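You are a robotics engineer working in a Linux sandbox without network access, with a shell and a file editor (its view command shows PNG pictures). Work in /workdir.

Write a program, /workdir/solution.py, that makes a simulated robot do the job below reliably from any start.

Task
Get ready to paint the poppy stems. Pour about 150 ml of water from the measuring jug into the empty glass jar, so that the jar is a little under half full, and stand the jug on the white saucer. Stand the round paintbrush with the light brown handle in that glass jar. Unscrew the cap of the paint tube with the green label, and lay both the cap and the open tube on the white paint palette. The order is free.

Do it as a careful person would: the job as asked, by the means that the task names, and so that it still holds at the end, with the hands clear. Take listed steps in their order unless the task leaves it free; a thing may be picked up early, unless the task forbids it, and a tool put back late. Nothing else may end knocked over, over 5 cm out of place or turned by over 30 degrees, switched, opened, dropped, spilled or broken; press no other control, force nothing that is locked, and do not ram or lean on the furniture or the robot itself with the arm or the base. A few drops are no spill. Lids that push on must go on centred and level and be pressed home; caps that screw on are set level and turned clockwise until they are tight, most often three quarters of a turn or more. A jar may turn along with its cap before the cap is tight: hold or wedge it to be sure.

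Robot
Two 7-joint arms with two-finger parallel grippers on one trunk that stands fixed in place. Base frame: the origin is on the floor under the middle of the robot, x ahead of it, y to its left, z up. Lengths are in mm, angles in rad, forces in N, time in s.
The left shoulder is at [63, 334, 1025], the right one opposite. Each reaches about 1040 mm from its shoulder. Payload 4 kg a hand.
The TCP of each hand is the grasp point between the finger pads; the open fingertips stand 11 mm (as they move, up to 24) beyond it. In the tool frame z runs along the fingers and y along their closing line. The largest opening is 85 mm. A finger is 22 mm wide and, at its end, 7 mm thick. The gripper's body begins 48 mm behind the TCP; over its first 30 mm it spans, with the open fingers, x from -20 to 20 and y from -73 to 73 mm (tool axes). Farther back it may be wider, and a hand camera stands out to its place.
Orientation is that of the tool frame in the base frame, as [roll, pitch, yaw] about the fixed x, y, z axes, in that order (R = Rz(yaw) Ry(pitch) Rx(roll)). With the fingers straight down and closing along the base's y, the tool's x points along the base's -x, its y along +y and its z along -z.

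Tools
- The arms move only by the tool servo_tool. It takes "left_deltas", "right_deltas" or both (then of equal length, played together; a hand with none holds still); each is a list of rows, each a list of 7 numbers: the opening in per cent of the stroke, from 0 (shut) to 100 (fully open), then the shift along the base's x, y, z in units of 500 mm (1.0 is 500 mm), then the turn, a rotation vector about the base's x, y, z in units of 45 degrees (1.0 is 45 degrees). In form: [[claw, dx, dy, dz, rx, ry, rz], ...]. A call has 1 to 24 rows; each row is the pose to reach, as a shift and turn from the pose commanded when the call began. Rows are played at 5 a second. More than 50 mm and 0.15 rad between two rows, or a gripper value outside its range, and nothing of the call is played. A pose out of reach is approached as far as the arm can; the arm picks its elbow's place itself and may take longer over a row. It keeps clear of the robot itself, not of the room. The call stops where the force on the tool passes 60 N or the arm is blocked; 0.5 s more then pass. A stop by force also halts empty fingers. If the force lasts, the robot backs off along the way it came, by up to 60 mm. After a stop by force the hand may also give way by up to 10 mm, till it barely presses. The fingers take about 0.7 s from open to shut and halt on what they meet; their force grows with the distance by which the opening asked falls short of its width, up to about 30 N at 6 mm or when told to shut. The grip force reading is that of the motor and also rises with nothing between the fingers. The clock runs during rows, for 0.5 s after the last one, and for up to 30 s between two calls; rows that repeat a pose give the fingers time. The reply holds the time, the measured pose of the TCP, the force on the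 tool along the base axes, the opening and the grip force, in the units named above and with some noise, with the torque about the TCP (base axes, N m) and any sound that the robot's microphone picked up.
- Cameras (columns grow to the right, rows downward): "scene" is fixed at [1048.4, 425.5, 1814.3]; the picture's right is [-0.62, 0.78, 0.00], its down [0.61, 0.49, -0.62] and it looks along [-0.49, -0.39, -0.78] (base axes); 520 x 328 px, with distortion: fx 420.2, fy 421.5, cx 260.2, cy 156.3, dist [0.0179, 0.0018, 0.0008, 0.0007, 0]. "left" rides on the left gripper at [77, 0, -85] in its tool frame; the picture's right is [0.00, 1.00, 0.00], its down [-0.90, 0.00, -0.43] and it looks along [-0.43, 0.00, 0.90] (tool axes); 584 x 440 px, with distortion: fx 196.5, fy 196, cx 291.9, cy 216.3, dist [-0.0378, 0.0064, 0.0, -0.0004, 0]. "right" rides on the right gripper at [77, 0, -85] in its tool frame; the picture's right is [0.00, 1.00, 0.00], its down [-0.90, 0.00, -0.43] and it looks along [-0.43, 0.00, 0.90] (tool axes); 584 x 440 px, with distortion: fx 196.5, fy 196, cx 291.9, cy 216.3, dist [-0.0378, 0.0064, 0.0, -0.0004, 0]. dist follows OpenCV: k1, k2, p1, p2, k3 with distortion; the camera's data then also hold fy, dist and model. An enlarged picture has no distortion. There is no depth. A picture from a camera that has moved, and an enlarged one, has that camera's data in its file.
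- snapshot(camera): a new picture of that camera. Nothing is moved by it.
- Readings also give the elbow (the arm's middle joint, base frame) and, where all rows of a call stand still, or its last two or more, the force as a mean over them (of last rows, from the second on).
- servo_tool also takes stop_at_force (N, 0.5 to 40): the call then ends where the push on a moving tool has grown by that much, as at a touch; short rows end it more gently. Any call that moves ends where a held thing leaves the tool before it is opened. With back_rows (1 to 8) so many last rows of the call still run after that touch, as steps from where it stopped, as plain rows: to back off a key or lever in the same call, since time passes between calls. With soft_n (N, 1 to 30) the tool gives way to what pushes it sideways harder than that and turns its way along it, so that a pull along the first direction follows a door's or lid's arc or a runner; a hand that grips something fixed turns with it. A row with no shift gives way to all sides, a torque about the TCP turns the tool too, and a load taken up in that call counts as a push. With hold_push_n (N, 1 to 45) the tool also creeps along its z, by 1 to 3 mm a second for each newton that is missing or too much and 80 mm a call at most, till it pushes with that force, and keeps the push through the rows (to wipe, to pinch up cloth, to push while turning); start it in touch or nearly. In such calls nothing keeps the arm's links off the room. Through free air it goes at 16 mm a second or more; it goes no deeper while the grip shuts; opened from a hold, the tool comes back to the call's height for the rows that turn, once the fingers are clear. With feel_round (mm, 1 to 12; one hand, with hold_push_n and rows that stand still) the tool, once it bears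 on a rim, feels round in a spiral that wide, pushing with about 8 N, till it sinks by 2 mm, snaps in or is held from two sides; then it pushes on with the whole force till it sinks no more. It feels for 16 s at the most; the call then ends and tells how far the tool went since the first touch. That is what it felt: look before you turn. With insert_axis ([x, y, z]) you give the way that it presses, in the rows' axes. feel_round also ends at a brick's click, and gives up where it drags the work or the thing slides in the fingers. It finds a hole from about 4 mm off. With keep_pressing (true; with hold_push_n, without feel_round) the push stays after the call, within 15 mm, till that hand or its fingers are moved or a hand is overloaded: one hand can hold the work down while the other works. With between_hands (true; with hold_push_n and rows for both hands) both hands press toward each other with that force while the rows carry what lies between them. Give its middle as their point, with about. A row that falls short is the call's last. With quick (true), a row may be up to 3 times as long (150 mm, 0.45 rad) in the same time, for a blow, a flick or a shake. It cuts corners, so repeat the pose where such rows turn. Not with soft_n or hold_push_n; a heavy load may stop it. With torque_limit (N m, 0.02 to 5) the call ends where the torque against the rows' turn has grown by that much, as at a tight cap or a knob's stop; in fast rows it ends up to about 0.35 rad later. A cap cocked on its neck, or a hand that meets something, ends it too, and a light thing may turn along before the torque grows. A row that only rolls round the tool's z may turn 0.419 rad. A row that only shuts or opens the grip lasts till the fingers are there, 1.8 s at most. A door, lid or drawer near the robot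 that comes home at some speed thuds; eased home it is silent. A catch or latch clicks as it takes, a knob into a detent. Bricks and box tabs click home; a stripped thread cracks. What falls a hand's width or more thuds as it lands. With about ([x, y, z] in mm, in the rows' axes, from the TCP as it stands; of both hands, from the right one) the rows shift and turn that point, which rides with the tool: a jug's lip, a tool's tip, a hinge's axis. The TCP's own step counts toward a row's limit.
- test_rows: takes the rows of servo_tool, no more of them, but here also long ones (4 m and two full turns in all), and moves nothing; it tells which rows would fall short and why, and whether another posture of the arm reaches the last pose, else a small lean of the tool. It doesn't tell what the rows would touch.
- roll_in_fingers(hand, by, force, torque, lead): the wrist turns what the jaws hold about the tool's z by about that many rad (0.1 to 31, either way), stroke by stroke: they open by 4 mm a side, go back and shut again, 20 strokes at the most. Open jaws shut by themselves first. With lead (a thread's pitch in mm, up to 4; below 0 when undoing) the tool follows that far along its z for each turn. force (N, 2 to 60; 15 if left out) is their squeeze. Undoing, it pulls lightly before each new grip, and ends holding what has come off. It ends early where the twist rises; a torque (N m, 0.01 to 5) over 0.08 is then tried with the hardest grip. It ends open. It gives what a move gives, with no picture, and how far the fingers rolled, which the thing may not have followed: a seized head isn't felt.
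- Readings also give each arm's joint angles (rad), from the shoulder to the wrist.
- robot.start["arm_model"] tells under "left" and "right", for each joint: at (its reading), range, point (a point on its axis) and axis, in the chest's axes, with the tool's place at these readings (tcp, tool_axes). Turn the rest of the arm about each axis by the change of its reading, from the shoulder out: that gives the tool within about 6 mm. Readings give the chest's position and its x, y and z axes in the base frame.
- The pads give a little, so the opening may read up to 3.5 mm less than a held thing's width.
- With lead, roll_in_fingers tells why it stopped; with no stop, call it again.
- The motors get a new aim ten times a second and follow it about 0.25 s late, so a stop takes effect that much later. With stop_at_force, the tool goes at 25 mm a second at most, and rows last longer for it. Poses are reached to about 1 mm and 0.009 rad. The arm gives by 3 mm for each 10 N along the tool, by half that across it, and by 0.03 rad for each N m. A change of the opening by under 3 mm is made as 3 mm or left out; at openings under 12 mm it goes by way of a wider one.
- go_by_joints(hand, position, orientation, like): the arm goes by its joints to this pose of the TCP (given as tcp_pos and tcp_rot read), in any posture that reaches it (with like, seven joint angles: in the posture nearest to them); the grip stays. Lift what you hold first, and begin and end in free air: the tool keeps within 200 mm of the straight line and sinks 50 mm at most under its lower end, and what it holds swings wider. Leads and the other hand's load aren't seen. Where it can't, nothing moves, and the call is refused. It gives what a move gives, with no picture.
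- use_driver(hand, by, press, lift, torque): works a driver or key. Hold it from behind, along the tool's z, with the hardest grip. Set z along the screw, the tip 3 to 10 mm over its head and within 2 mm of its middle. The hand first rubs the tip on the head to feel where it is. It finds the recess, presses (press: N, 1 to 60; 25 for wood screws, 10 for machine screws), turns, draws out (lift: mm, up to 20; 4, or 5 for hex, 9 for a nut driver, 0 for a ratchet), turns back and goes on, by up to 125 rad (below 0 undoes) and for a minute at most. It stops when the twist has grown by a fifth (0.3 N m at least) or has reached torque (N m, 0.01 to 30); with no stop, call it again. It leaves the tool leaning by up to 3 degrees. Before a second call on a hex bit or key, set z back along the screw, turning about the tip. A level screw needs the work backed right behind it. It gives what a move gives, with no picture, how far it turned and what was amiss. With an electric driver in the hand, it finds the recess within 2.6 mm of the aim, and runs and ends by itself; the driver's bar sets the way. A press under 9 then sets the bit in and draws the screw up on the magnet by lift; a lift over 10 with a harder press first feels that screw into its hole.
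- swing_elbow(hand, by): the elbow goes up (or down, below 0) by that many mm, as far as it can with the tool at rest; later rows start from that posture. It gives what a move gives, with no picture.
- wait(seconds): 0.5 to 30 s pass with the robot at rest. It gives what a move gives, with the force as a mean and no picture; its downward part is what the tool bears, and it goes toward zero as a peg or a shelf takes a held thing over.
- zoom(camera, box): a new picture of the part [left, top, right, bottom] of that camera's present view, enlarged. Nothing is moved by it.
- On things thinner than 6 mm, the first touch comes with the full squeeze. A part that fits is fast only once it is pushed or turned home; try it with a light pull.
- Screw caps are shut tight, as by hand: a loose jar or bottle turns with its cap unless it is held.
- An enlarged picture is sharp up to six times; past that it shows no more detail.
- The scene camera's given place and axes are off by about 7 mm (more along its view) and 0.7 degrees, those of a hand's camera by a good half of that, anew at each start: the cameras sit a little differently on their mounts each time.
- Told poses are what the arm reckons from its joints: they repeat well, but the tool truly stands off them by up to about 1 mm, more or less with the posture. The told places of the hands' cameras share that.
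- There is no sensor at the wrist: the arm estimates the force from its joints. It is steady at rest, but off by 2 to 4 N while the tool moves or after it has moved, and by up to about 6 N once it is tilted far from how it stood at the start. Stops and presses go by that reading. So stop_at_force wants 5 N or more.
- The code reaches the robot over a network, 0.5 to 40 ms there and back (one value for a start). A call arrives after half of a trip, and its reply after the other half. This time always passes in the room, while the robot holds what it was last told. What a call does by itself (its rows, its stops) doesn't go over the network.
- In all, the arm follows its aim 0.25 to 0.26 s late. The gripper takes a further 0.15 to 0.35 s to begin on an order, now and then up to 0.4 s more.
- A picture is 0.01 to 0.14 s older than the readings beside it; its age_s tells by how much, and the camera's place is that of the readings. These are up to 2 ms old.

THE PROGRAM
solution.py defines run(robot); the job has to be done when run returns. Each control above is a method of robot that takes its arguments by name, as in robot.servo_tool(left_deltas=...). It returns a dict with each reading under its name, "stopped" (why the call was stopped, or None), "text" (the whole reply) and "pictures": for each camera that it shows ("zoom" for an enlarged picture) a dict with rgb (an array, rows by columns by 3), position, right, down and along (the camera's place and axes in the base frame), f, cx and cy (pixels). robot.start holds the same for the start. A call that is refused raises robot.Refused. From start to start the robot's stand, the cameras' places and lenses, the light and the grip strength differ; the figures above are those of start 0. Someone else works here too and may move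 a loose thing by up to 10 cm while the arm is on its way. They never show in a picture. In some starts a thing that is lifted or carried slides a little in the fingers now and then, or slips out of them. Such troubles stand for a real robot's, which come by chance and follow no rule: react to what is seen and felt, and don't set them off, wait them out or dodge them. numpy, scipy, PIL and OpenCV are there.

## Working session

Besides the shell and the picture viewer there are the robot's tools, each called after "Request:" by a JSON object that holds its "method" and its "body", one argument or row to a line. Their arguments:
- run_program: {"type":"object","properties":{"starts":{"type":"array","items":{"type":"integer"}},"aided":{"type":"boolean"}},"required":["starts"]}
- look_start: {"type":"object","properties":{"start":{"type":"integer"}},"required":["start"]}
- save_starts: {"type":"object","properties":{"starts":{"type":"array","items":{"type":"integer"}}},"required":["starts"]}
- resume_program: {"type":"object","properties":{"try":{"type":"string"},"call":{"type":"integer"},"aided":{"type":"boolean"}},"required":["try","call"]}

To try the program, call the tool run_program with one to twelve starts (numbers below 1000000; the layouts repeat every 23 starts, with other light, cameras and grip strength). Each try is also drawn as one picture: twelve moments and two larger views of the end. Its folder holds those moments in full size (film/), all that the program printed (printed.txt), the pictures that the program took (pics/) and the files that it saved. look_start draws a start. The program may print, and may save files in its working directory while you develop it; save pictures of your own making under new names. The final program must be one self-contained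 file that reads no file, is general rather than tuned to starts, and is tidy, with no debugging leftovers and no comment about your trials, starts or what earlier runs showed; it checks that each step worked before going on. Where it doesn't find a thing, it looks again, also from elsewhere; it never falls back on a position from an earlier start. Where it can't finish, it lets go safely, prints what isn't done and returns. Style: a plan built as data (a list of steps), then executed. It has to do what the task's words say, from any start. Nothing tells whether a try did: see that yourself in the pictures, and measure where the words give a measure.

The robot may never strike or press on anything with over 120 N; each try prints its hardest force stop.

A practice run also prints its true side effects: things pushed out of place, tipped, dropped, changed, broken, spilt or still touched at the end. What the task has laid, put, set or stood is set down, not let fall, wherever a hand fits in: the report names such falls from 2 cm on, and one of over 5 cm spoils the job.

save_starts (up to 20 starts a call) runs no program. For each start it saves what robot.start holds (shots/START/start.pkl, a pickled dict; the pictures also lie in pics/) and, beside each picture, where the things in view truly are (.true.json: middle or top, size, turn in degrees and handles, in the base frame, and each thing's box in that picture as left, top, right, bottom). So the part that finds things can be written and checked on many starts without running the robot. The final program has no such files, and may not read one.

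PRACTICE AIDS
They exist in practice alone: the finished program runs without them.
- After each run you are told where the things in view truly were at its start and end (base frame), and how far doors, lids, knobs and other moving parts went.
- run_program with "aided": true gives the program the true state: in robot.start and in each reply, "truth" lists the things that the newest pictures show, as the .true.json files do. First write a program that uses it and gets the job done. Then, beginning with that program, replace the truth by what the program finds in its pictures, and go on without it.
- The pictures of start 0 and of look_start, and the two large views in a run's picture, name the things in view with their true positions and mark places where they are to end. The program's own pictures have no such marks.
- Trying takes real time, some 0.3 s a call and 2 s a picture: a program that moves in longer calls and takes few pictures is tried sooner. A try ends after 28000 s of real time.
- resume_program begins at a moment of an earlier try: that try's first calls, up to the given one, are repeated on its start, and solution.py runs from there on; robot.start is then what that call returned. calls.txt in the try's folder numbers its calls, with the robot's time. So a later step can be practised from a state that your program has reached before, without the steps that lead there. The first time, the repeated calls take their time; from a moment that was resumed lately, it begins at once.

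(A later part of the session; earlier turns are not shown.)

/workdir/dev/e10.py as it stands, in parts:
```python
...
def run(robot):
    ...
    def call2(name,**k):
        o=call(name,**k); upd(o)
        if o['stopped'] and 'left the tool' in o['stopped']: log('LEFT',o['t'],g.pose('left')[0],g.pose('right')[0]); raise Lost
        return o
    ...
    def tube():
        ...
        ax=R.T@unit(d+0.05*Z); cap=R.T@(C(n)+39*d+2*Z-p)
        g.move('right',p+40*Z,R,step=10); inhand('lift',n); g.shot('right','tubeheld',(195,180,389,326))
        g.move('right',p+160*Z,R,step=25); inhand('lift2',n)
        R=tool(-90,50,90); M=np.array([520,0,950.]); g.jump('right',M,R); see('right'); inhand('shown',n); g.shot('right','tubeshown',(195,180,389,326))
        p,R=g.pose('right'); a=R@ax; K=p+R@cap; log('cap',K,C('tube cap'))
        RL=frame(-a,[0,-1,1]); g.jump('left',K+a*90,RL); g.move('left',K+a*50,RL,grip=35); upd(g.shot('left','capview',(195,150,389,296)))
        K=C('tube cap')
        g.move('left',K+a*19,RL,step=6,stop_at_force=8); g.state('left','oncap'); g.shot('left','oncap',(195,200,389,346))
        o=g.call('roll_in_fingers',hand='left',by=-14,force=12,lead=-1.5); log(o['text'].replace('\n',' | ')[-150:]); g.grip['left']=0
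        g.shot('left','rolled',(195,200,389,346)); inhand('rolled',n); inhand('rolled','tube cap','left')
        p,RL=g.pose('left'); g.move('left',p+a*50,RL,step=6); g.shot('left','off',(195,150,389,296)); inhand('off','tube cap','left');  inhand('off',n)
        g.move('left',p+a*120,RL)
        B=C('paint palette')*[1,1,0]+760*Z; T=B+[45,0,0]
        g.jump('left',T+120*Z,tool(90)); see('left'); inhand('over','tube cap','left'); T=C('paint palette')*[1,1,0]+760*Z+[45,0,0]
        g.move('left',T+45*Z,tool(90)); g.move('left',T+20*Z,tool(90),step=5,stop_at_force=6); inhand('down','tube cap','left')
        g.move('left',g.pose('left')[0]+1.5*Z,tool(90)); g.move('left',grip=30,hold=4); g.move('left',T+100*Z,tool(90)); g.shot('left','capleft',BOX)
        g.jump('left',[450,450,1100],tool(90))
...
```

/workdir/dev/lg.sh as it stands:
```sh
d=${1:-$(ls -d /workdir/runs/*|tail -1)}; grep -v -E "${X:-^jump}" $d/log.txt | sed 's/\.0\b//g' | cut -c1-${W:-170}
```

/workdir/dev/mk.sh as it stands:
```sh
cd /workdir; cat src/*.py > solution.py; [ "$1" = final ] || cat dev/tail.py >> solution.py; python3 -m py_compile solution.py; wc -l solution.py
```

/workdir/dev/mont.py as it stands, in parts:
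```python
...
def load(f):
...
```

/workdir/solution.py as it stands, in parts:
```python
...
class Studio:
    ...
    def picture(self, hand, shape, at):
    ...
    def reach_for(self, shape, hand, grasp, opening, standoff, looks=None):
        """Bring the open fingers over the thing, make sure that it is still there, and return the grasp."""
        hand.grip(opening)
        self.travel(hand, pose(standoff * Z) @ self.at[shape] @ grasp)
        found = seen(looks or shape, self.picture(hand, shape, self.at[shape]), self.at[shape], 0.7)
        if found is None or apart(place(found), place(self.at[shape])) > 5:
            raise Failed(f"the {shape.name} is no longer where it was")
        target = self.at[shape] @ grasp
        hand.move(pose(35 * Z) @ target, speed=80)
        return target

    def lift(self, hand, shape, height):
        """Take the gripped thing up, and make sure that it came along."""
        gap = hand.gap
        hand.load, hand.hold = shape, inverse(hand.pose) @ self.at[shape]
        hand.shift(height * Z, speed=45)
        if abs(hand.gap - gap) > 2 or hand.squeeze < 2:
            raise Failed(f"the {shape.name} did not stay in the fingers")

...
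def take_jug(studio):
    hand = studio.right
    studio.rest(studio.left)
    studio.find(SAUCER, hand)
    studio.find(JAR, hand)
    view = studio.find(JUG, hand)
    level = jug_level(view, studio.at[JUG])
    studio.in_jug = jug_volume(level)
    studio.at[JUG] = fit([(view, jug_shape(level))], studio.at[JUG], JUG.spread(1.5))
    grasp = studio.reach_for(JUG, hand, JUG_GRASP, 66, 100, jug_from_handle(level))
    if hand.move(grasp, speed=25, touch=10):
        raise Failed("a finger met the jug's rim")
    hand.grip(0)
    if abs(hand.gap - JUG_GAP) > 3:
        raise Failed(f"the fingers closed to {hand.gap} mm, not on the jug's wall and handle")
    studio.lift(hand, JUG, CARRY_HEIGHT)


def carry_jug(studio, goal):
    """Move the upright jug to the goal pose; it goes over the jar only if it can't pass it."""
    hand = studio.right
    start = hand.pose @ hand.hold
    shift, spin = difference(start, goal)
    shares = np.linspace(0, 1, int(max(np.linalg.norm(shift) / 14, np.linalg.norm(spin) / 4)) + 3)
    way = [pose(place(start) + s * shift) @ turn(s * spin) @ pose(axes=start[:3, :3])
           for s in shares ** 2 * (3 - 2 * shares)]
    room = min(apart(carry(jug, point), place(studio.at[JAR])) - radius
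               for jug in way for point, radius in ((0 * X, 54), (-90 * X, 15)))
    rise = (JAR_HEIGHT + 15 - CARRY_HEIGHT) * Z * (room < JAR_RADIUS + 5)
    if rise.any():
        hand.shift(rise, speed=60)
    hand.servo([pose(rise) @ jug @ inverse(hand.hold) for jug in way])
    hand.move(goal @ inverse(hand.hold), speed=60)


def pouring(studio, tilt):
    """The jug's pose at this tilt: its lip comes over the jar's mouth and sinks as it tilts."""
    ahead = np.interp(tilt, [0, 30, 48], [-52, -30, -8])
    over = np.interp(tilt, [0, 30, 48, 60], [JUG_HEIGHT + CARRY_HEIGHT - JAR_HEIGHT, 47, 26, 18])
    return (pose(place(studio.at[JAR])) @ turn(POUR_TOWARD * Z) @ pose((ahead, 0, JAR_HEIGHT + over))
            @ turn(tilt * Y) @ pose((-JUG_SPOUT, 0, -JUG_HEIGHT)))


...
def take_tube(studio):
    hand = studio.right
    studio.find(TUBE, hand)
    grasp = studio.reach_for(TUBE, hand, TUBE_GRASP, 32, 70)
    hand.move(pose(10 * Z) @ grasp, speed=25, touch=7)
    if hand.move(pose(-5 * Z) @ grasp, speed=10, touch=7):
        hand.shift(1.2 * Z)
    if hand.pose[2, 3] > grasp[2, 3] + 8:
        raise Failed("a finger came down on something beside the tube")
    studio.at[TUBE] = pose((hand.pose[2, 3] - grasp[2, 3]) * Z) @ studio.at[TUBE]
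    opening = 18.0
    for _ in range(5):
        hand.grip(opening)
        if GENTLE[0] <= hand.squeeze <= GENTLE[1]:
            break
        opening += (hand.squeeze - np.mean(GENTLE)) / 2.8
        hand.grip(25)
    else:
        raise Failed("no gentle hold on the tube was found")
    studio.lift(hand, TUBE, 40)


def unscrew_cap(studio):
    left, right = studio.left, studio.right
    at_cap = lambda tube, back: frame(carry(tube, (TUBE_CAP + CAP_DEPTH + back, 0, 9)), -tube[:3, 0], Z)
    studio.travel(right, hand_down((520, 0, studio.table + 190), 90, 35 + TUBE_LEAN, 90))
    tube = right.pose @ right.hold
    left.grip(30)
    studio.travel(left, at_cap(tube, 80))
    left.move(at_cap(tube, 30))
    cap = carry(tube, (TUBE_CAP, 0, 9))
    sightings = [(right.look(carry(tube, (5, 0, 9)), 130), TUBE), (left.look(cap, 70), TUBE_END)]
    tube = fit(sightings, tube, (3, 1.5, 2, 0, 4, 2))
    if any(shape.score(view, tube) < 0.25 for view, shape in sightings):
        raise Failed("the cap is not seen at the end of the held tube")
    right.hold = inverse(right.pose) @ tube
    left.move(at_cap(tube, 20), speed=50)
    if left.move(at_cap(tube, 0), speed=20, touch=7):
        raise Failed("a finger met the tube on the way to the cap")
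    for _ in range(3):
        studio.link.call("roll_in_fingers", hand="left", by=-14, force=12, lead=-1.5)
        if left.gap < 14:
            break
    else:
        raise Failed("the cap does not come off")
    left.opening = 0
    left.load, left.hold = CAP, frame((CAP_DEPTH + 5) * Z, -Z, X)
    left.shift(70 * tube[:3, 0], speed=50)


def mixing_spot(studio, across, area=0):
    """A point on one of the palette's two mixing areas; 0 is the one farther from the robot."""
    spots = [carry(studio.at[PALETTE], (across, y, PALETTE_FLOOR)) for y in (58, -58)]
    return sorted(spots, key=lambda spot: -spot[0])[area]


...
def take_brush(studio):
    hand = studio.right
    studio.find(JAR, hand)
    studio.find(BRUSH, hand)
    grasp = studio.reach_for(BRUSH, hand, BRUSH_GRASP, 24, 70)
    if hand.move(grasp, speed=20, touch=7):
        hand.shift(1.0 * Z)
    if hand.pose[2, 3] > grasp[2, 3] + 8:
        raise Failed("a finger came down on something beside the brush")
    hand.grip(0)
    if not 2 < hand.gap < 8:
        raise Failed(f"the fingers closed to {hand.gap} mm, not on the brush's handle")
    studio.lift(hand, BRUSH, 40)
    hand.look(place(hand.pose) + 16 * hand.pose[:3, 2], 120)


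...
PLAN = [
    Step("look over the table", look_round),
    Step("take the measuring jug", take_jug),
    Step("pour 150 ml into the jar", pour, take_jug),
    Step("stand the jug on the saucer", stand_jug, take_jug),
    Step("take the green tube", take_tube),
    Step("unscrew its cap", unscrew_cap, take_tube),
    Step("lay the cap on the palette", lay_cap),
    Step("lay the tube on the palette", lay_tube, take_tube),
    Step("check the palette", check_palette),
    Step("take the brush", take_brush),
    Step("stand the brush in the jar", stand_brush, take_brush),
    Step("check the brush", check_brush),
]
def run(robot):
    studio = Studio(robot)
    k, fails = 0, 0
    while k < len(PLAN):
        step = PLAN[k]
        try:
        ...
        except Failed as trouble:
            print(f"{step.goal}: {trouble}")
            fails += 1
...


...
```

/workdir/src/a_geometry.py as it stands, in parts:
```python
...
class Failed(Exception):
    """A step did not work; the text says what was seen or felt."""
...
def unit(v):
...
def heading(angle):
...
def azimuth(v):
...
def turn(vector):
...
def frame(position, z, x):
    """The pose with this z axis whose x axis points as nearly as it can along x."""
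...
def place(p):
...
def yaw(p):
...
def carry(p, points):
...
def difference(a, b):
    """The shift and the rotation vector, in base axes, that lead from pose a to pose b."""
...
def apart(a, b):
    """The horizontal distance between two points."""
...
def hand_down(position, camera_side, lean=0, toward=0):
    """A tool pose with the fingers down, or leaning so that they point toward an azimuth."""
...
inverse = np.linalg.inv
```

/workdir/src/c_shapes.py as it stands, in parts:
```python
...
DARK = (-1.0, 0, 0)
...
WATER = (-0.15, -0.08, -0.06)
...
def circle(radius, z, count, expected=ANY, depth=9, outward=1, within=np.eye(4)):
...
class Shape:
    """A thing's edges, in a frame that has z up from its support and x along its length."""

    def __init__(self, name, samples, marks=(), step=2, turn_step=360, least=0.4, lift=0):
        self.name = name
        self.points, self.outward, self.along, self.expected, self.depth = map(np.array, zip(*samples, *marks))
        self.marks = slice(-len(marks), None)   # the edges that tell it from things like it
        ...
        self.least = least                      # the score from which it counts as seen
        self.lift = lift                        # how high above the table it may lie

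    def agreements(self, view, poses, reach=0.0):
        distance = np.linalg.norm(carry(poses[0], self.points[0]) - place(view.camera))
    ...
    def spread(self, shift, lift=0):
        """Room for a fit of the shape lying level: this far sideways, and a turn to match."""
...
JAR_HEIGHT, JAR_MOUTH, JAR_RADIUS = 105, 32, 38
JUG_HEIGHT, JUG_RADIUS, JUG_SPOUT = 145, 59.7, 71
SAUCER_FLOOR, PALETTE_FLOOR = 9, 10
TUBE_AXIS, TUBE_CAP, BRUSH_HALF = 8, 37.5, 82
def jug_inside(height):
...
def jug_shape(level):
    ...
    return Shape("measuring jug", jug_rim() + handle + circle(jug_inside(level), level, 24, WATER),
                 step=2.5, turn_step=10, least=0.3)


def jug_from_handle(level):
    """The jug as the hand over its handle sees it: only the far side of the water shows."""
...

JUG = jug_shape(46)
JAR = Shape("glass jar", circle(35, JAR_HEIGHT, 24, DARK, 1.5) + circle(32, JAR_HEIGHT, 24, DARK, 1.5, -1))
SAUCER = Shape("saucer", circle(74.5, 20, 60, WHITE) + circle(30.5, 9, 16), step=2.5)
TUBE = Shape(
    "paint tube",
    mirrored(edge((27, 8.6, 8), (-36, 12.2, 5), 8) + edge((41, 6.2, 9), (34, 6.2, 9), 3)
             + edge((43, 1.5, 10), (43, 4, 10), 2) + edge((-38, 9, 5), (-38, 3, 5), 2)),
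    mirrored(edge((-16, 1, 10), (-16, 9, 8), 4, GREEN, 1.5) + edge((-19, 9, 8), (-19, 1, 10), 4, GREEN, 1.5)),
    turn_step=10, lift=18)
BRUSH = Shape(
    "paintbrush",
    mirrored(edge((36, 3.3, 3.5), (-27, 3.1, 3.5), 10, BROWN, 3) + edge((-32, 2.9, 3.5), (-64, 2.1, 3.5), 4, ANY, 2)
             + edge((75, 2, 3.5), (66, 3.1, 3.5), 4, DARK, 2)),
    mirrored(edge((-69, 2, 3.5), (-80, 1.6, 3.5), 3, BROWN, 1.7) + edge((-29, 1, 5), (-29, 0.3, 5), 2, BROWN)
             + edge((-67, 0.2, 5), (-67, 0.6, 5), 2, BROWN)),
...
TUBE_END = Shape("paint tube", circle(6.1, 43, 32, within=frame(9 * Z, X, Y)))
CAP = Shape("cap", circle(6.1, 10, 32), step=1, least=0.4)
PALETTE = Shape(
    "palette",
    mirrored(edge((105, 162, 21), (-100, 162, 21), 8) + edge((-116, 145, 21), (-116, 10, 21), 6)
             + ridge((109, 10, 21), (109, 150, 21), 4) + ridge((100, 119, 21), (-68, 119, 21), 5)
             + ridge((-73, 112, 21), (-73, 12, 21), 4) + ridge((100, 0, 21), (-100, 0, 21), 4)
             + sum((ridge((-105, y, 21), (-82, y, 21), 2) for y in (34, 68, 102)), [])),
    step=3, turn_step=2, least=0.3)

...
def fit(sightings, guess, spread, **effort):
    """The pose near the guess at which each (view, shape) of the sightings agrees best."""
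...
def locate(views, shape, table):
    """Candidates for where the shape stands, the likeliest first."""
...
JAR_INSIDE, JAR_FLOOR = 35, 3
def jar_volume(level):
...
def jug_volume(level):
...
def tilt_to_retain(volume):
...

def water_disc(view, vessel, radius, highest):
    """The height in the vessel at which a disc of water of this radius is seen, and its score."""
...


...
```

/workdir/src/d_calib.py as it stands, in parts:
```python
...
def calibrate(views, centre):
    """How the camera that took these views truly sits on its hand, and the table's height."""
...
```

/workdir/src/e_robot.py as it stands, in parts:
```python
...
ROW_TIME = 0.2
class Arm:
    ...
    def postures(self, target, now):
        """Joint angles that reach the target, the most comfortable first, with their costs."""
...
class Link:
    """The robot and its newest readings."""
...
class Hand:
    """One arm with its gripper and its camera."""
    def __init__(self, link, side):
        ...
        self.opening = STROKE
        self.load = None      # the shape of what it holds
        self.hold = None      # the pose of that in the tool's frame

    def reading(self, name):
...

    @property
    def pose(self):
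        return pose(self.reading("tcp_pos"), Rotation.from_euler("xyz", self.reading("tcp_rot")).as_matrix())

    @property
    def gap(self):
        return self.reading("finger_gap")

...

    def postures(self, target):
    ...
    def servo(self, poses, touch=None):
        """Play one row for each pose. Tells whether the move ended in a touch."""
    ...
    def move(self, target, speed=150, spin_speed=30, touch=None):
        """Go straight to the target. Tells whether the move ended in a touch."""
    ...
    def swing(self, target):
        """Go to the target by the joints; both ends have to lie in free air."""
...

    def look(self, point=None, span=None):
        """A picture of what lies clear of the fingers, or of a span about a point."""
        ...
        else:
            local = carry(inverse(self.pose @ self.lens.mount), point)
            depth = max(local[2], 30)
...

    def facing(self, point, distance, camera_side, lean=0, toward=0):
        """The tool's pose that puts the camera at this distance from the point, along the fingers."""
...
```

```bash
cd /workdir; cp -r src /tmp/src_old; cat > src/f_studio.py <<'E'


# ---------------------------------------------------------------- finding and carrying

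DESK_HEIGHT = 750     # only to aim the first pictures; the table's height is then measured
HEADROOM = 215        # the height over the table at which a hand clears everything
# The survey of each hand: (ahead, sideways) of its shoulder, camera side, lean, lean toward.
SURVEYS = {
    "right": [(640, 0, 0, 0, 0), (560, 80, 90, 25, -90), (460, 60, 165, 0, 0),
              (560, 130, -90, 20, -20), (580, 270, 0, 0, 0)],
    "left": [(560, 0, 0, 0, 0), (500, -80, -90, 25, 90), (410, -60, 165, 0, 0), (500, -130, 90, 25, 0)],
}


@dataclass(eq=False)
class Thing:
    name: str
    shape: Shape                  # what it looks like now
    at: np.ndarray = None         # where it was last seen or let go


class Studio:
    """The two hands, the things of the task, and how much water is where."""

    def __init__(self, robot):
        self.link = Link(robot)
        self.left, self.right = Hand(self.link, "left"), Hand(self.link, "right")
        self.table, self.surveys = DESK_HEIGHT, 0
        self.jug, self.jar = Thing("measuring jug", jug_shape(46)), Thing("glass jar", JAR)
        self.saucer, self.palette = Thing("saucer", SAUCER), Thing("palette", PALETTE)
        self.tube, self.cap = Thing("paint tube", TUBE), Thing("cap", CAP)
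        self.brush = Thing("paintbrush", BRUSH)
        self.in_jug, self.in_jar = None, 0.0

    def travel(self, hand, target, hanging=0):
        """Rise, swing over everything and come down to the target."""
        raised = lambda p: pose(max(0, self.table + HEADROOM + hanging - p[2, 3]) * Z) @ p
        shift, spin = difference(hand.pose, target)
        if np.linalg.norm(shift) < 1.5 and np.linalg.norm(spin) < 1:
            return
        if hand.pose[2, 3] < raised(hand.pose)[2, 3] - 5:
            hand.move(raised(hand.pose))
        hand.swing(raised(target))
        if target[2, 3] < hand.pose[2, 3] - 2:
            hand.move(target, speed=120)

    def rest(self, hand):
        outward = np.sign(hand.arm.shoulder[1])
        self.travel(hand, hand_down(hand.arm.shoulder + (380, 30 + 70 * outward, 75), 60 + 60 * outward))

    def survey(self, hand):
        """Views of this hand's half of the table from several sides, and the middle of that."""
        self.rest(self.left if hand is self.right else self.right)
        offset = 20 * (self.surveys > 1) * heading(135 * self.surveys)
        self.surveys += 1
        views, aims = [], []
        for ahead, sideways, *attitude in SURVEYS[hand.side]:
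            aims.append(np.r_[hand.arm.shoulder[:2] + (ahead, sideways), self.table] + offset)
            self.travel(hand, hand.facing(aims[-1], 425, *attitude))
            views.append(hand.look())
        return views, np.mean(aims, 0)

    def above(self, hand, point, distance=300):
        """Bring the camera over the point, leaning only as far as the arm's reach demands."""
        outward = azimuth(point - hand.arm.shoulder)
        for lean in (0, 15, 30, 45):
            target = hand.facing(point, distance, outward, lean, outward)
            if any(cost < 2 for cost, _ in hand.postures(target)):
                break
        self.travel(hand, target)

    def guesses(self, thing, hand):
        """Where to look for a thing: where it was, then round there, then all over the table."""
        def likely(views):
            found = locate(views, thing.shape, self.table)
            return [guess for score, guess in found[:2] if score > thing.shape.least / 2]

        if thing.at is not None:
            yield thing.at
            self.above(hand, place(thing.at), 420)
            yield from likely([hand.look(place(thing.at), 520)])
        yield from likely(self.survey(hand)[0])

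    def find(self, thing, hand):
        """Look at the thing from close above, note where it is and return that view."""
        for guess in self.guesses(thing, hand):
            self.above(hand, place(guess), thing.shape.distance)
            view = hand.picture(thing.shape, guess)
            found = seen(thing.shape, view, guess)
            if found is not None:
                thing.at = found
                return view
        raise Failed(f"the {thing.name} was not found")

    def still_there(self, thing, hand, looks=None, share=0.7):
        """Whether the hand, from where it is, sees the thing where it was."""
        found = seen(looks or thing.shape, hand.picture(thing.shape, thing.at), thing.at, share)
        return found is not None and apart(place(found), place(thing.at)) < 5

    def reach_for(self, thing, hand, grasp, opening, standoff, looks=None):
        """Bring the open fingers over the thing, make sure that it is still there, and return the grasp."""
        hand.grip(opening)
        target = thing.at @ grasp
        self.travel(hand, pose(standoff * Z) @ target)
        if not self.still_there(thing, hand, looks):
            raise Failed(f"the {thing.name} is no longer where it was")
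        hand.move(pose(35 * Z) @ target, speed=80)
        return target

    def lift(self, hand, thing, height):
        """Take the gripped thing up, and make sure that it came along."""
        hand.take(thing, inverse(hand.pose) @ thing.at)
        hand.shift(height * Z, speed=45)
        hand.check_load()

    def set_down(self, hand, target, opening, leeway=10):
        """Lower the load till it or the fingertips bear on the support, let go and rise."""
        hand.move(pose((leeway + 4) * Z) @ target, speed=60)
        hand.check_load()
        if not hand.move(pose(-leeway * Z) @ target, speed=12, touch=7):
            raise Failed(f"no support was felt under the {hand.load.name}")
        hand.shift(0.7 * Z)
        hand.release(opening)
        hand.shift(75 * Z, speed=80)
E
cat > src/g_steps.py <<'E'


# ---------------------------------------------------------------- the steps: looking round

def look_round(studio):
    views = {}
    for hand in (studio.left, studio.right):
        views[hand], middle = studio.survey(hand)
        hand.mount_error, table = calibrate(views[hand], middle)
    studio.table = table
    for thing in (studio.jug, studio.jar, studio.saucer, studio.tube, studio.brush, studio.palette):
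        hand = studio.left if thing is studio.palette else studio.right
        for score, guess in locate(views[hand], thing.shape, table)[:1]:
            if score > thing.shape.least / 2:
                thing.at = guess


# ---------------------------------------------------------------- the steps: water

WANTED = 150
POUR_TOWARD = 100
CARRY_HEIGHT = 36
# One finger goes inside the jug's wall, the other outside its handle.
JUG_GRASP, JUG_GAP = hand_down((-77.5, 0, 123), -90), 49


def take_jug(studio):
    hand, jug = studio.right, studio.jug
    studio.rest(studio.left)
    studio.find(studio.saucer, hand)
    studio.find(studio.jar, hand)
    view = studio.find(jug, hand)
    level = jug_level(view, jug.at)
    studio.in_jug, jug.shape = jug_volume(level), jug_shape(level)
    jug.at = fit([(view, jug.shape)], jug.at, jug.shape.spread(1.5))
    grasp = studio.reach_for(jug, hand, JUG_GRASP, 66, 100, jug_from_handle(level))
    if hand.move(grasp, speed=25, touch=10):
        raise Failed("a finger met the jug's rim")
    hand.grip(0)
    if abs(hand.gap - JUG_GAP) > 3:
        raise Failed(f"the fingers closed to {hand.gap} mm, not on the jug's wall and handle")
    studio.lift(hand, jug, CARRY_HEIGHT)


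def carry_jug(studio, goal):
    """Move the upright jug to the goal pose; it goes over the jar only if it can't pass it."""
    hand = studio.right
    start = hand.pose @ hand.hold
    shift, spin = difference(start, goal)
    shares = np.linspace(0, 1, int(max(np.linalg.norm(shift) / 14, np.linalg.norm(spin) / 4)) + 3)
    way = [pose(place(start) + s * shift) @ turn(s * spin) @ pose(axes=start[:3, :3])
           for s in shares ** 2 * (3 - 2 * shares)]
    room = min(apart(carry(jug, point), place(studio.jar.at)) - radius
               for jug in way for point, radius in ((0 * X, 54), (-90 * X, 15)))
    rise = (JAR_HEIGHT + 15 - CARRY_HEIGHT) * Z * (room < JAR_RADIUS + 5)
    if rise.any():
        hand.shift(rise, speed=60)
    hand.servo([pose(rise) @ jug @ inverse(hand.hold) for jug in way])
    hand.move(goal @ inverse(hand.hold), speed=60)
    hand.check_load()


def pouring(studio, tilt):
    """The jug's pose at this tilt: its lip comes over the jar's mouth and sinks as it tilts."""
    ahead = np.interp(tilt, [0, 30, 48], [-52, -30, -8])
    over = np.interp(tilt, [0, 30, 48, 60], [JUG_HEIGHT + CARRY_HEIGHT - JAR_HEIGHT, 47, 26, 18])
    return (pose(place(studio.jar.at)) @ turn(POUR_TOWARD * Z) @ pose((ahead, 0, JAR_HEIGHT + over))
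            @ turn(tilt * Y) @ pose((-JUG_SPOUT, 0, -JUG_HEIGHT)))


def tilt_jug(studio, end, speed):
    hand = studio.right
    start = np.degrees(np.arccos(min(1, (hand.pose @ hand.hold)[2, 2])))
    tilts = np.linspace(start, end, int(abs(end - start) / speed / ROW_TIME) + 2)[1:]
    hand.servo([pouring(studio, tilt) @ inverse(hand.hold) for tilt in tilts])


def watch_jar(studio):
    """Put the left camera where it sees the water in the jar; tell whether the jar is still there."""
    hand, jar = studio.left, studio.jar
    studio.travel(hand, hand.facing(place(jar.at) + 50 * Z, 260, POUR_TOWARD - 135, 52, POUR_TOWARD - 135))
    return studio.still_there(jar, hand, jar_from(carry(inverse(jar.at), place(hand.camera))))


def bring_jug_to_jar(studio):
    for _ in range(4):
        if watch_jar(studio):
            carry_jug(studio, pouring(studio, 0))
            if watch_jar(studio):
                return
        studio.find(studio.jar, studio.left)
    raise Failed("the jar is not seen in front of the jug")


def pour(studio):
    """Pour in small portions, and read the level in the jar after each."""
    jar, total = studio.jar, studio.in_jug + studio.in_jar
    kept = studio.in_jug              # what the jug should hold after the next portion
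    try:
        tilt_jug(studio, tilt_to_retain(kept + 150), 10)
        for _ in range(10):
            view = studio.left.picture(JAR, jar.at)
            level = jar_level(view, jar.at)
            if level is None and total - kept > 70:
                raise Failed("no water is seen to arrive in the jar")
            studio.in_jar = jar_volume(level or 0)
            studio.in_jug = total - studio.in_jar
            if studio.in_jar > WANTED - 7:
                return
            if not watch_jar(studio):
                raise Failed("the jar is no longer under the jug's lip")
            kept -= min(0.85 * (WANTED - studio.in_jar) + 2, 50)
            tilt = tilt_to_retain(kept)
            tilt_jug(studio, tilt, 3)
            studio.link.call("wait", seconds=2.5)
            tilt_jug(studio, tilt - 4, 4)
            studio.link.call("wait", seconds=1.5)
        raise Failed(f"the jar holds only {studio.in_jar:.0f} ml")
    finally:
        tilt_jug(studio, 0, 10)
        studio.jug.shape = jug_shape(level_in_jug(studio.in_jug))


def stand_jug(studio):
    hand, saucer = studio.right, studio.saucer
    studio.rest(studio.left)
    for _ in range(3):
        standing = pose(place(saucer.at)) @ turn(-45 * Z)
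        carry_jug(studio, pose(CARRY_HEIGHT * Z) @ standing)
        if studio.still_there(saucer, hand, share=0.5):
            studio.set_down(hand, pose(SAUCER_FLOOR * Z) @ standing @ inverse(hand.hold), 66)
            return
        for _, guess in locate([hand.look(place(standing), 600)], SAUCER, studio.table)[:1]:
            saucer.at = guess
    raise Failed("the saucer is not seen under the jug")


def check_jug(studio):
    jug = studio.jug
    view = studio.find(jug, studio.right)
    print("jug", jug_volume(jug_level(view, jug.at)), studio.in_jug, studio.in_jar)
    if apart(place(jug.at), place(studio.saucer.at)) > 15:
        raise Failed("the jug does not stand in the middle of the saucer")


# ---------------------------------------------------------------- the steps: tube and cap

TUBE_LEAN = 20
TUBE_GRASP = hand_down((15, 0, TUBE_AXIS), 0, TUBE_LEAN, 0) @ pose(-19 * Z)
GENTLE = 3.5, 6.0     # the squeeze, in N, that holds the tube and presses no paint out
CAP_DEPTH = 18.5      # from the TCP to the middle of the held cap


def take_tube(studio):
    hand, tube = studio.right, studio.tube
    studio.find(tube, hand)
    grasp = studio.reach_for(tube, hand, TUBE_GRASP, 32, 70)
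    hand.move(pose(10 * Z) @ grasp, speed=25, touch=7)
    if hand.move(pose(-5 * Z) @ grasp, speed=10, touch=7):
        hand.shift(1.2 * Z)
    if hand.pose[2, 3] > grasp[2, 3] + 8:
        raise Failed("a finger came down on something beside the tube")
    tube.at = pose((hand.pose[2, 3] - grasp[2, 3]) * Z) @ tube.at
    opening = 18.0
    for _ in range(5):
        hand.grip(opening)
        if GENTLE[0] <= hand.squeeze <= GENTLE[1]:
            break
        opening += (hand.squeeze - np.mean(GENTLE)) / 2.8
        hand.grip(25)
    else:
        raise Failed("no gentle hold on the tube was found")
    studio.lift(hand, tube, 40)


def unscrew_cap(studio):
    left, right = studio.left, studio.right
    at_cap = lambda tube, back: frame(carry(tube, (TUBE_CAP + CAP_DEPTH + back, 0, 9)), -tube[:3, 0], Z)
    studio.travel(right, hand_down((520, 0, studio.table + 190), 90, 35 + TUBE_LEAN, 90))
    right.check_load()
    tube = right.pose @ right.hold
    left.grip(30)
    studio.travel(left, at_cap(tube, 80))
    left.move(at_cap(tube, 30))
    cap = carry(tube, (TUBE_CAP, 0, 9))
    sightings = [(right.look(carry(tube, (5, 0, 9)), 130), TUBE), (left.look(cap, 70), TUBE_END)]
    tube = fit(sightings, tube, (3, 1.5, 2, 0, 4, 2))
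    print([shape.score(view, tube) for view, shape in sightings], difference(right.pose @ right.hold, tube))
    if any(shape.score(view, tube) < 0.2 for view, shape in sightings):
        raise Failed("the cap is not seen at the end of the held tube")
    right.hold = inverse(right.pose) @ tube
    left.move(at_cap(tube, 20), speed=50)
    if left.move(at_cap(tube, 0), speed=20, touch=7):
        raise Failed("a finger met the tube on the way to the cap")
    for _ in range(3):
        studio.link.call("roll_in_fingers", hand="left", by=-14, force=12, lead=-1.5)
        if left.gap < 14:
            break
    else:
        raise Failed("the cap does not come off")
    left.opening = 0
    left.take(studio.cap, frame((CAP_DEPTH + 5) * Z, -Z, X))
    left.shift(70 * tube[:3, 0], speed=50)
    right.look(carry(tube, (5, 0, 9)), 130)
    left.look(carry(left.pose, CAP_DEPTH * Z), 70)


def mixing_spot(studio, across, area=0):
    """A point on one of the palette's two mixing areas; 0 is the one farther from the robot."""
    spots = [carry(studio.palette.at, (across, y, PALETTE_FLOOR)) for y in (58, -58)]
    return sorted(spots, key=lambda spot: -spot[0])[area]


def lay_cap(studio):
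    hand = studio.left
    studio.find(studio.palette, hand)
    target = hand_down(mixing_spot(studio, -35) + (CAP_DEPTH + 5) * Z, 0)
    studio.travel(hand, pose(40 * Z) @ target)
    hand.picture(PALETTE, studio.palette.at)
    studio.set_down(hand, target, 26)
    hand.picture(CAP, studio.cap.at)
    studio.find(studio.palette, hand)
    hand.picture(CAP, studio.cap.at)


def lay_tube(studio):
    hand = studio.right
    studio.rest(studio.left)
    spot = mixing_spot(studio, 58)
    outward = azimuth(spot - hand.arm.shoulder)
    target = hand_down(spot + 10 * heading(outward) + 8.5 * Z, outward, 30, outward) @ pose(-19 * Z)
    studio.travel(hand, pose(50 * Z) @ target)
    hand.picture(PALETTE, studio.palette.at)
    studio.set_down(hand, target, 32)


def check_palette(studio):
    studio.rest(studio.right)
    studio.find(studio.palette, studio.left)
    studio.left.picture(CAP, studio.cap.at)
    studio.left.picture(TUBE, studio.tube.at)
    studio.rest(studio.left)


# ---------------------------------------------------------------- the steps: brush

BRUSH_GRASP = hand_down((-58, 0, 3.5 + 16), 180)
BRUSH_LEAN, BRUSH_TOWARD = 27, -60


def take_brush(studio):
    hand, brush = studio.right, studio.brush
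    studio.find(studio.jar, hand)
    studio.find(brush, hand)
    grasp = studio.reach_for(brush, hand, BRUSH_GRASP, 24, 70)
    if hand.move(grasp, speed=20, touch=7):
        hand.shift(1.0 * Z)
    if hand.pose[2, 3] > grasp[2, 3] + 8:
        raise Failed("a finger came down on something beside the brush")
    hand.grip(0)
    if not 2 < hand.gap < 8:
        raise Failed(f"the fingers closed to {hand.gap} mm, not on the brush's handle")
    studio.lift(hand, brush, 40)
    hand.look(place(hand.pose) + 16 * hand.pose[:3, 2], 120)


def stand_brush(studio):
    hand = studio.right
    way = heading(BRUSH_TOWARD)
    along = -np.cos(np.radians(BRUSH_LEAN)) * Z - np.sin(np.radians(BRUSH_LEAN)) * way

    def inserted(short):
        tip = place(studio.jar.at) - 28 * way + 6 * Z - short * along
        brush = pose(tip, np.column_stack([along, np.cross(Z, -way), np.cross(along, np.cross(Z, -way))]))
        return brush @ pose((-BRUSH_HALF, 0, -3.5)) @ inverse(hand.hold)

    studio.travel(hand, inserted(150), hanging=60)
    side = studio.left
    mid = place(studio.jar.at) + 150 * Z
    studio.travel(side, side.facing(mid, 330, BRUSH_TOWARD + 50, 70, BRUSH_TOWARD + 50))
    side.look(mid, 400)
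    hand.look(place(hand.pose) + 16 * hand.pose[:3, 2], 120)
    hand.move(inserted(25), speed=70)
    hand.move(inserted(0), speed=20, touch=6)
    hand.release(26)
    hand.shift(-70 * hand.pose[:3, 2], speed=70)
    side.look(mid, 400)
    studio.rest(side)


def check_brush(studio):
    studio.find(studio.jar, studio.right)
    studio.rest(studio.right)


# ---------------------------------------------------------------- the plan

@dataclass(frozen=True)
class Step:
    goal: str
    action: Callable
    back_to: Callable = None      # where to begin again if it fails; by default at itself


PLAN = [
    Step("look over the table", look_round),
    Step("take the measuring jug", take_jug),
    Step("bring it to the jar", bring_jug_to_jar, take_jug),
    Step("pour 150 ml into the jar", pour, take_jug),
    Step("stand the jug on the saucer", stand_jug, take_jug),
    Step("check the jug", check_jug, take_jug),
    Step("take the green tube", take_tube),
    Step("unscrew its cap", unscrew_cap, take_tube),
    Step("lay the cap on the palette", lay_cap),
    Step("lay the tube on the palette", lay_tube, take_tube),
    Step("check the palette", check_palette),
    Step("take the brush", take_brush),
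    Step("stand the brush in the jar", stand_brush, take_brush),
    Step("check the brush", check_brush),
]


def run(robot):
    studio = Studio(robot)
    k, fails = 0, 0
    while k < len(PLAN):
        step = PLAN[k]
        try:
            step.action(studio)
            k += 1
        except Failed as trouble:
            print(f"{step.goal}: {trouble}")
            fails += 1
            if fails > 3 or not any(w in str(trouble) for w in ("left the tool", "no longer", "did not stay")):
                return
            for hand in (studio.left, studio.right):
                hand.load = None
                hand.grip(max(hand.gap + 18, 32 if hand.gap < 25 else 66))
            k = [s.action for s in PLAN].index(step.back_to or step.action)
E
python3 - <<'E'
import re
p='src/c_shapes.py'; s=open(p).read()
s=s.replace('''    def __init__(self, name, samples, marks=(), step=2, turn_step=360, least=0.4, lift=0):
        self.name = name
''','''    def __init__(self, samples, marks=(), step=2, turn_step=360, least=0.4, lift=0, distance=310):
''')
s=s.replace('''        self.lift = lift                        # how high above the table it may lie
''','''        self.lift = lift                        # how high above the table it may lie
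        self.distance = distance                # from how high above the table it is seen best
''')
s=re.sub(r'Shape\("[a-z ]+", ','Shape(',s)
s=re.sub(r'Shape\(\n    "[a-z ]+",\n','Shape(\n',s)
s=s.replace("step=2.5, turn_step=10, least=0.3)","step=2.5, turn_step=10, least=0.3, distance=380)")
s=s.replace("JUG = jug_shape(46)\n","")
s=s.replace("circle(32, JAR_HEIGHT, 24, DARK, 1.5, -1))","circle(32, JAR_HEIGHT, 24, DARK, 1.5, -1), distance=360)")
s=s.replace("step=3, turn_step=2, least=0.3)","step=3, turn_step=2, least=0.25, distance=410)")
s=s.replace('''JAR = Shape(''','''def jar_from(camera):
    """The jar's rim as a dark line, seen at a slant from this point."""
    return Shape([(point, side * unit(np.cross(along, point - camera)), along, DARK, 0)
                  for point, _, along, *_ in circle(33.5, JAR_HEIGHT - 1.5, 32) for side in (-4.5, 4.5)], least=0.6)


JAR = Shape(''')
i=s.index("def water_disc"); 
s=s[:i]+'''def level_in_jug(volume):
    return brentq(lambda level: jug_volume(level) - max(volume, 0), 0, JUG_HEIGHT)


def jug_level(view, jug):
    """The water's level in the jug, seen from above; the jug widens toward its rim."""
    disc = Shape(circle(50, 0, 72, WATER))
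    tried = jug @ pose([(x, y, z) for z in np.arange(-5, 120, 1.5) for x in (-2, 0, 2) for y in (-2, 0, 2)])
    found = fit([(view, disc)], tried[disc.agreements(view, tried, 0.8).mean(1).argmax()], disc.spread(0.5, 1.5))
    if disc.score(view, found) < disc.least:
        raise Failed("no water is seen in the jug")
    camera, seeming = view.camera[2, 3] - jug[2, 3], found[2, 3] - jug[2, 3]
    return brentq(lambda h: jug_inside(h) / (camera - h) - 50 / (camera - seeming), -50, 160)


def jar_level(view, jar):
    """The water's level in the jar, seen at a slant, or None. Only the near shore is not bent by the glass."""
    facing = azimuth(place(view.camera) - place(jar))
    shore = Shape(circle(JAR_INSIDE, 0, 120, WATER, within=turn((facing - 48) * Z))[:33])
    levels = np.arange(JAR_FLOOR, 90, 0.5)
    scores = shore.agreements(view, pose(place(jar) + levels[:, None] * Z), 1.2).mean(1)
    scores = np.convolve(scores, np.ones(5) / 5, "same")
    return levels[scores.argmax()] if scores.max() > 0.22 else None
'''
open(p,'w').write(s)
p='src/e_robot.py'; s=open(p).read()
s=s.replace('''        self.load = None      # the shape of what it holds
        self.hold = None      # the pose of that in the tool's frame
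''','''        self.load = None      # the thing that it holds
        self.hold = None      # the pose of that in the tool's frame
        self.width = None     # and the gap that it left between the fingers
''')
s=s.replace('''    @property
    def gap(self):''','''    @property
    def camera(self):
        return self.pose @ self.lens.mount

    @property
    def gap(self):''')
s=s.replace("carry(inverse(self.pose @ self.lens.mount), point)","carry(inverse(self.camera), point)")
s=s.replace('''    def look(self, point=None''','''    def take(self, thing, hold):
        self.load, self.hold, self.width = thing, hold, self.gap

    def holds(self):
        return self.load is not None and abs(self.gap - self.width) < 2 and self.squeeze > 2

    def check_load(self):
        if not self.holds():
            raise Failed(f"the {self.load.name} did not stay in the fingers")

    def release(self, opening):
        self.load.at, self.load = self.pose @ self.hold, None
        self.grip(opening)

    def look(self, point=None''')
s=s.replace('''    def facing(self, point''','''    def picture(self, shape, at):
        """A picture of the place where the shape is thought to be."""
        middle = shape.points[:, 2].max() / 2 * Z
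        return self.look(carry(at, middle), 3 * np.linalg.norm(shape.points - middle, axis=1).max() + 50)

    def facing(self, point''')
open(p,'w').write(s)
E
cat > dev/tail.py <<'E'

# ---- dev hooks
import pickle, time
LOG = open('log.txt', 'w')
def log(*a):
    print(*[np.round(x, 2).tolist() if isinstance(x, (np.ndarray, float, np.floating)) else x for x in a], file=LOG, flush=True)
_print = print
def print(*a, **k):
    _print(*a, **k)
    if not k: log('PRINT', *a)
DEV = dict(step='', n=0, known={}, st=None, thing=None)
NAMES = {'measuring jug': ('jug', 180, 15.5), 'glass jar': ('jar', 0, 0), 'saucer': ('saucer', 0, 0), 'sap green paint tube': ('tube', 90, 0), 'round paintbrush': ('brush', -90, 0), 'paint palette': ('palette', 0, 0)}
THINGS = 'jug jar saucer tube cap brush palette'.split()
_call = Link.call
def call(self, name, **k):
    try: o = _call(self, name, **k)
    except Failed as e: log('REFUSED', name, str(e)[:150]); raise
    st = DEV['st']
    for t in o.get('truth') or []:
        n = t['name']
        if n in NAMES:
            old = DEV['known'].get(n); held = [h for h in (st.left, st.right) if h.load is getattr(st, NAMES[n][0])]
            if held:
                p = held[0].pose; loc = carry(inverse(p), t['centre'])
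                if np.linalg.norm(loc - DEV.get('in' + n, 999)) > 2.5: log('  inhand', self.readings['t'], n[-5:], loc.round(), 'z', t['centre'][2], t['yaw'], t['tilt'], 'gap', held[0].gap, held[0].squeeze); DEV['in' + n] = loc
            elif old and np.linalg.norm(np.subtract(t['centre'], old['centre'])) > 3: log('MOVED', self.readings['t'], n, old['centre'], old['yaw'], '->', t['centre'], t['yaw'], t['tilt'], 'tcp', place(st.left.pose).round(), place(st.right.pose).round())
            DEV['known'][n] = t
    if name == 'zoom': DEV['pic'] = dict(o['pictures']['zoom'], truth=o.get('truth'))
    if name == 'roll_in_fingers': log('  roll', o['text'][-90:].replace('\n', '|'), 'gaps', st.left.gap, st.right.gap, st.right.squeeze)
    elif o.get('stopped'): log('  stop', o['t'], o['stopped'][8:60], place(st.left.pose if 'left_deltas' in k else st.right.pose))
    for key in o:
        if 'sound' in key and o[key]: log('  SOUND', o.get('t'), o[key])
    if name == 'go_by_joints': log('jump', k['hand'], o['t'], np.array(k['position']).round(), np.array(o[k['hand'] + '_joint angles']), np.array(o[k['hand'] + '_elbow']).round())
    return o
Link.call = call
_look = Hand.look
def look(self, *a, **k):
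    v = _look(self, *a, **k); DEV['n'] += 1; st = DEV['st']
    v.name = f"{DEV['n']:03d}_{DEV['step']}_{self.side[0]}"
    pickle.dump(dict(DEV['pic'], tcp=self.pose, err=self.mount_error, table=st.table, at={n: getattr(st, n).at for n in THINGS}, hands={h.side: (h.pose, h.hold, h.gap) for h in (st.left, st.right)}, known=DEV['known']), open(v.name + '.pkl', 'wb'))
    return v
Hand.look = look
_grip = Hand.grip
def grip(self, w):
    _grip(self, w)
    if self.squeeze > 1: log('  grip', self.side, float(w), self.gap, self.squeeze)
Hand.grip = grip
for _n in ('find', 'still_there'):
    def _mk(f):
        def g(self, thing, *a, **k):
            DEV['thing'] = thing; return f(self, thing, *a, **k)
        return g
    setattr(Studio, _n, _mk(getattr(Studio, _n)))
_seen = seen
def seen(shape, view, guess, *a, **k):
    ok = _seen(shape, view, guess, *a, **k); found = ok if ok is not None else _seen(shape, view, guess, -9); e = ''
    for n, (s, dy, off) in NAMES.items():
        if getattr(DEV['st'], s) is DEV['thing'] and n in DEV['known']:
            t = DEV['known'][n]; d = inverse(pose([*t['centre'][:2], 750]) @ turn([0, 0, t['yaw'] + dy]) @ pose([off, 0, 0])) @ found
            e = f"err {place(d).round(1)} {yaw(d) * (shape.turn_step < 360):.1f}"
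    log('  see', view.name, DEV['thing'].name, ok is not None, shape.score(view, found), 'shift', round(apart(place(found), place(guess)), 1), e); return ok
_init = Studio.__init__
def init(self, robot):
    DEV['st'] = self; _init(self, robot)
Studio.__init__ = init
def wrap(f):
    def g(st):
        DEV['step'] = f.__name__; log(f.__name__, st.link.readings['t'], 'cpu', round(time.process_time()))
        try: return f(st)
        except Failed as e: log('FAILED', e); raise
    return g
_w = {s.action: wrap(s.action) for s in PLAN}
PLAN = [Step(s.goal, _w[s.action], _w.get(s.back_to)) for s in PLAN]
_jl = jar_level
def jar_level(view, *a):
    r = _jl(view, *a); log('  level', view.name, r, jar_volume(r or 0)); return r
E
bash dev/mk.sh
```

```text
1211 solution.py
```

Request:
{"method": "run_program", "body": {
  "starts": [11],
  "aided": true
}}

```text
start 11: the program ran to its end; ended at 323 s after 118 calls; force stops 0; side effects: tube green broken; tube green is still touched; tube green/cap is still touched; picture: runs/018_start11/film.png
truly, at the start (base frame, mm): measuring jug middle [530.0, -295.0, 822.0], turned -90.0 degrees; glass jar middle [590.0, -160.0, 802.0], turned -90.0 degrees; saucer middle [730.0, -410.0, 760.0], turned -90.0 degrees; round paintbrush middle [528.0, -26.0, 769.0], turned 168.0 degrees; sap green paint tube middle [461.0, -143.0, 757.0], turned 1.0 degrees; paint palette middle [467.0, 366.0, 765.0], turned -84.0 degrees; poppy page middle [539.0, 69.0, 765.0], turned to -0.0 degrees (shut 0.0, open 160.0); sketchbook middle [533.0, 80.0, 761.0], turned -61.0 degrees; tube cap middle [460.0, -104.0, 759.0], turned 1.0 degrees
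truly, at the end (base frame, mm): measuring jug middle [719.0, -398.0, 834.0], turned 135.0 degrees; glass jar middle [590.0, -160.0, 802.0], turned -90.0 degrees; saucer middle [730.0, -410.0, 760.0], turned -90.0 degrees; round paintbrush middle [528.0, -26.0, 769.0], turned 168.0 degrees; sap green paint tube middle [518.0, 8.0, 922.0], turned 1.0 degrees; paint palette middle [467.0, 366.0, 765.0], turned -84.0 degrees; tube cap middle [513.0, 105.0, 986.0], turned -52.0 degrees; poppy page middle [539.0, 69.0, 765.0], turned to -0.0 degrees (shut 0.0, open 160.0); sketchbook middle [533.0, 80.0, 761.0], turned -61.0 degrees; orange paint tube middle [737.0, 105.0, 754.0], turned -82.0 degrees; violet paint tube middle [712.0, 175.0, 760.0], turned 6.0 degrees; lemon yellow paint tube middle [752.0, 94.0, 757.0], turned -80.0 degrees; deep yellow paint tube middle [757.0, 77.0, 755.0], turned -75.0 degrees; tube cap middle [708.0, 213.0, 762.0], turned 6.0 degrees; terracotta water pot middle [695.0, 280.0, 795.0], turned -90.0 degrees; tube cap middle [754.0, 133.0, 760.0], turned 97.0 degrees
truly, parts that move: poppy page turns from 0 (shut) to 160 (open) degrees: -0 at the start, -0 to -0 on the way, -0 at the end; bamboo slats turns from 62 (shut) to 0 (open) degrees: 62.3 at the start, 62.3 to 62.3 on the way, 62.3 at the end; bamboo slats turns from 115 (shut) to 0 (open) degrees: 115.5 at the start, 115.5 to 115.5 on the way, 115.5 at the end; bamboo slats turns from 30 (shut) to 0 (open) degrees: 2.3 at the start, 2.3 to 2.3 on the way, 2.3 at the end; bamboo slats turns from 30 (shut) to 0 (open) degrees: -0 at the start, -0 to -0 on the way, -0 at the end; bamboo slats turns from 30 (shut) to 0 (open) degrees: 0 at the start, 0 to 0 on the way, 0 at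 the end
jug 172.40382016735543 199.50732441901727 148.16536352492864
take the green tube: stopped in row 4 (right hand): the held thing left the tool
[0.489179402589798, 0.6516905426979065] (array([-0.28559373, -0.74733164,  0.351775  ]), array([-2.43449459, -1.85085863,  2.50960084]))
lay the cap on the palette: go_by_joints was refused: it found no way there; nothing moved
```

```bash
cd /workdir; bash dev/lg.sh
```

```text
look_round 0 cpu 0
take_jug 72.1 cpu 27
  see 010_take_jug_r saucer True 0.72 shift 1.2 err [ 1.2 -1.2  1.2] 0
  see 011_take_jug_r glass jar True 0.77 shift 0.1 err [1.2 0.2 1.2] 0
  see 012_take_jug_r measuring jug True 0.48 shift 1.2 err [-1.4  0.3  1.2] -0.1
  see 013_take_jug_r measuring jug True 0.44 shift 0.8 err [-1.6  1.   1.2] -0
  grip right 0 48.8 41.1
  inhand 112.1 g jug [1, -64, 52] z 858 -90 0 gap 48.8 41
bring_jug_to_jar 112.1 cpu 27
  see 014_bring_jug_to_jar_l glass jar True 0.53 shift 3.4 err [-1.7 -1.7  1.2] 0
  see 015_bring_jug_to_jar_l glass jar True 0.54 shift 3.1 err [-1.3 -1.7  1.2] 0
pour 123.9 cpu 28
  level 016_pour_l None 0
  see 017_pour_l glass jar True 0.51 shift 3.4 err [-1.6 -1.6  1.2] 0
  level 018_pour_l 16.5 51.95
  see 019_pour_l glass jar True 0.5 shift 3.2 err [-1.4 -1.7  1.2] 0
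  level 020_pour_l 30 103.91
  see 021_pour_l glass jar True 0.5 shift 3.2 err [-1.4 -1.7  1.2] 0
  level 022_pour_l 41.5 148.17
stand_jug 166.6 cpu 28
  inhand 184 g jug [-1, -62, 52] z 859 135 1 gap 48.8 41.5
  see 023_stand_jug_r saucer True 0.27 shift 1.9 err [0.3 0.5 1.2] 0
  stop 188.2 in row 8 (right hand): the force on the tool changed [674.8, -356.8, 886.4]
check_jug 192.8 cpu 28
  see 024_check_jug_r measuring jug True 0.47 shift 2 err [-0.6 -1.1 13.2] 0.1
PRINT jug 172.4 199.51 148.17
take_tube 199.7 cpu 29
  see 025_take_tube_r paint tube True 0.7 shift 1.6 err [-0.1  0.1  3.1] -0
  see 026_take_tube_r paint tube True 0.69 shift 0.7 err [ 0.2 -0.6  2.8] 0.2
  stop 221.3 in row 4 (right hand): the held thing left the tool; [461.1, -134.5, 775.8]
FAILED stopped in row 4 (right hand): the held thing left the tool
PRINT take the green tube: stopped in row 4 (right hand): the held thing left the tool
take_tube 224.5 cpu 29
  see 027_take_tube_r paint tube True 0.6 shift 1 err [-0.6  1.9  4. ] -1.6
  see 028_take_tube_r paint tube True 0.58 shift 1.3 err [-0.9  0.7  2.3] -0.8
  grip right 16.34 16.3 4.8
  inhand 252.5  tube [-14, 0, 15] z 796 1 87 gap 16.3 4.2
unscrew_cap 252.5 cpu 29
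PRINT [0.489179402589798, 0.6516905426979065] (array([-0.28559373, -0.74733164,  0.351775  ]), array([-2.43449459, -1.85085863,  2.50960084]))
  roll ]|fingers rolled: -11.345|strokes: 4|stopped: it has come off its thread and is still held gaps 12.9 16.3 3.8
lay_cap 323 cpu 30
REFUSED go_by_joints go_by_joints was refused: it found no way there; nothing moved
REFUSED go_by_joints go_by_joints was refused: it found no way there; nothing moved
REFUSED go_by_joints go_by_joints was refused: it found no way there; nothing moved
FAILED go_by_joints was refused: it found no way there; nothing moved
PRINT lay the cap on the palette: go_by_joints was refused: it found no way there; nothing moved
```

```bash
cd /workdir; cat runs/018_start11/printed.txt | head -20; sed -n '70,120p' runs/018_start11/calls.txt | cut -c1-200; python3 dev/mont.py 3 520 runs/018_start11/02[5-9]*.pkl runs/018_start11/03*.pkl
```

```text
jug 172.40382016735543 199.50732441901727 148.16536352492864
take the green tube: stopped in row 4 (right hand): the held thing left the tool
[0.489179402589798, 0.6516905426979065] (array([-0.28559373, -0.74733164,  0.351775  ]), array([-2.43449459, -1.85085863,  2.50960084]))
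lay the cap on the palette: go_by_joints was refused: it found no way there; nothing moved
70 188.2 s servo_tool
71 189.1 s servo_tool
72 191.1 s servo_tool
73 192.8 s servo_tool
74 199.7 s go_by_joints
75 199.7 s zoom
76 203.6 s go_by_joints
77 203.6 s zoom
78 205.6 s servo_tool
79 210.8 s go_by_joints
80 212.5 s servo_tool
81 212.5 s zoom
82 213.9 s servo_tool
83 215.8 s servo_tool
84 218.2 s servo_tool
85 221.3 s servo_tool
86 222.6 s servo_tool
87 224.5 s servo_tool
88 226.7 s servo_tool
89 231.9 s go_by_joints
90 232.0 s zoom
91 233.3 s servo_tool
92 238.5 s go_by_joints
93 240.2 s servo_tool
94 240.2 s zoom
95 241.6 s servo_tool
96 243.5 s servo_tool
97 245.8 s servo_tool
98 247.5 s servo_tool
99 249.2 s servo_tool
100 250.8 s servo_tool
101 252.5 s servo_tool
102 254.4 s servo_tool
103 257.5 s go_by_joints
104 258.6 s servo_tool
105 260.8 s servo_tool
106 272.9 s go_by_joints
107 274.0 s servo_tool
108 274.0 s zoom
109 274.0 s zoom
110 275.2 s servo_tool
111 277.1 s servo_tool
112 320.9 s roll_in_fingers
113 323.0 s servo_tool
114 323.0 s zoom
115 323.0 s zoom
```

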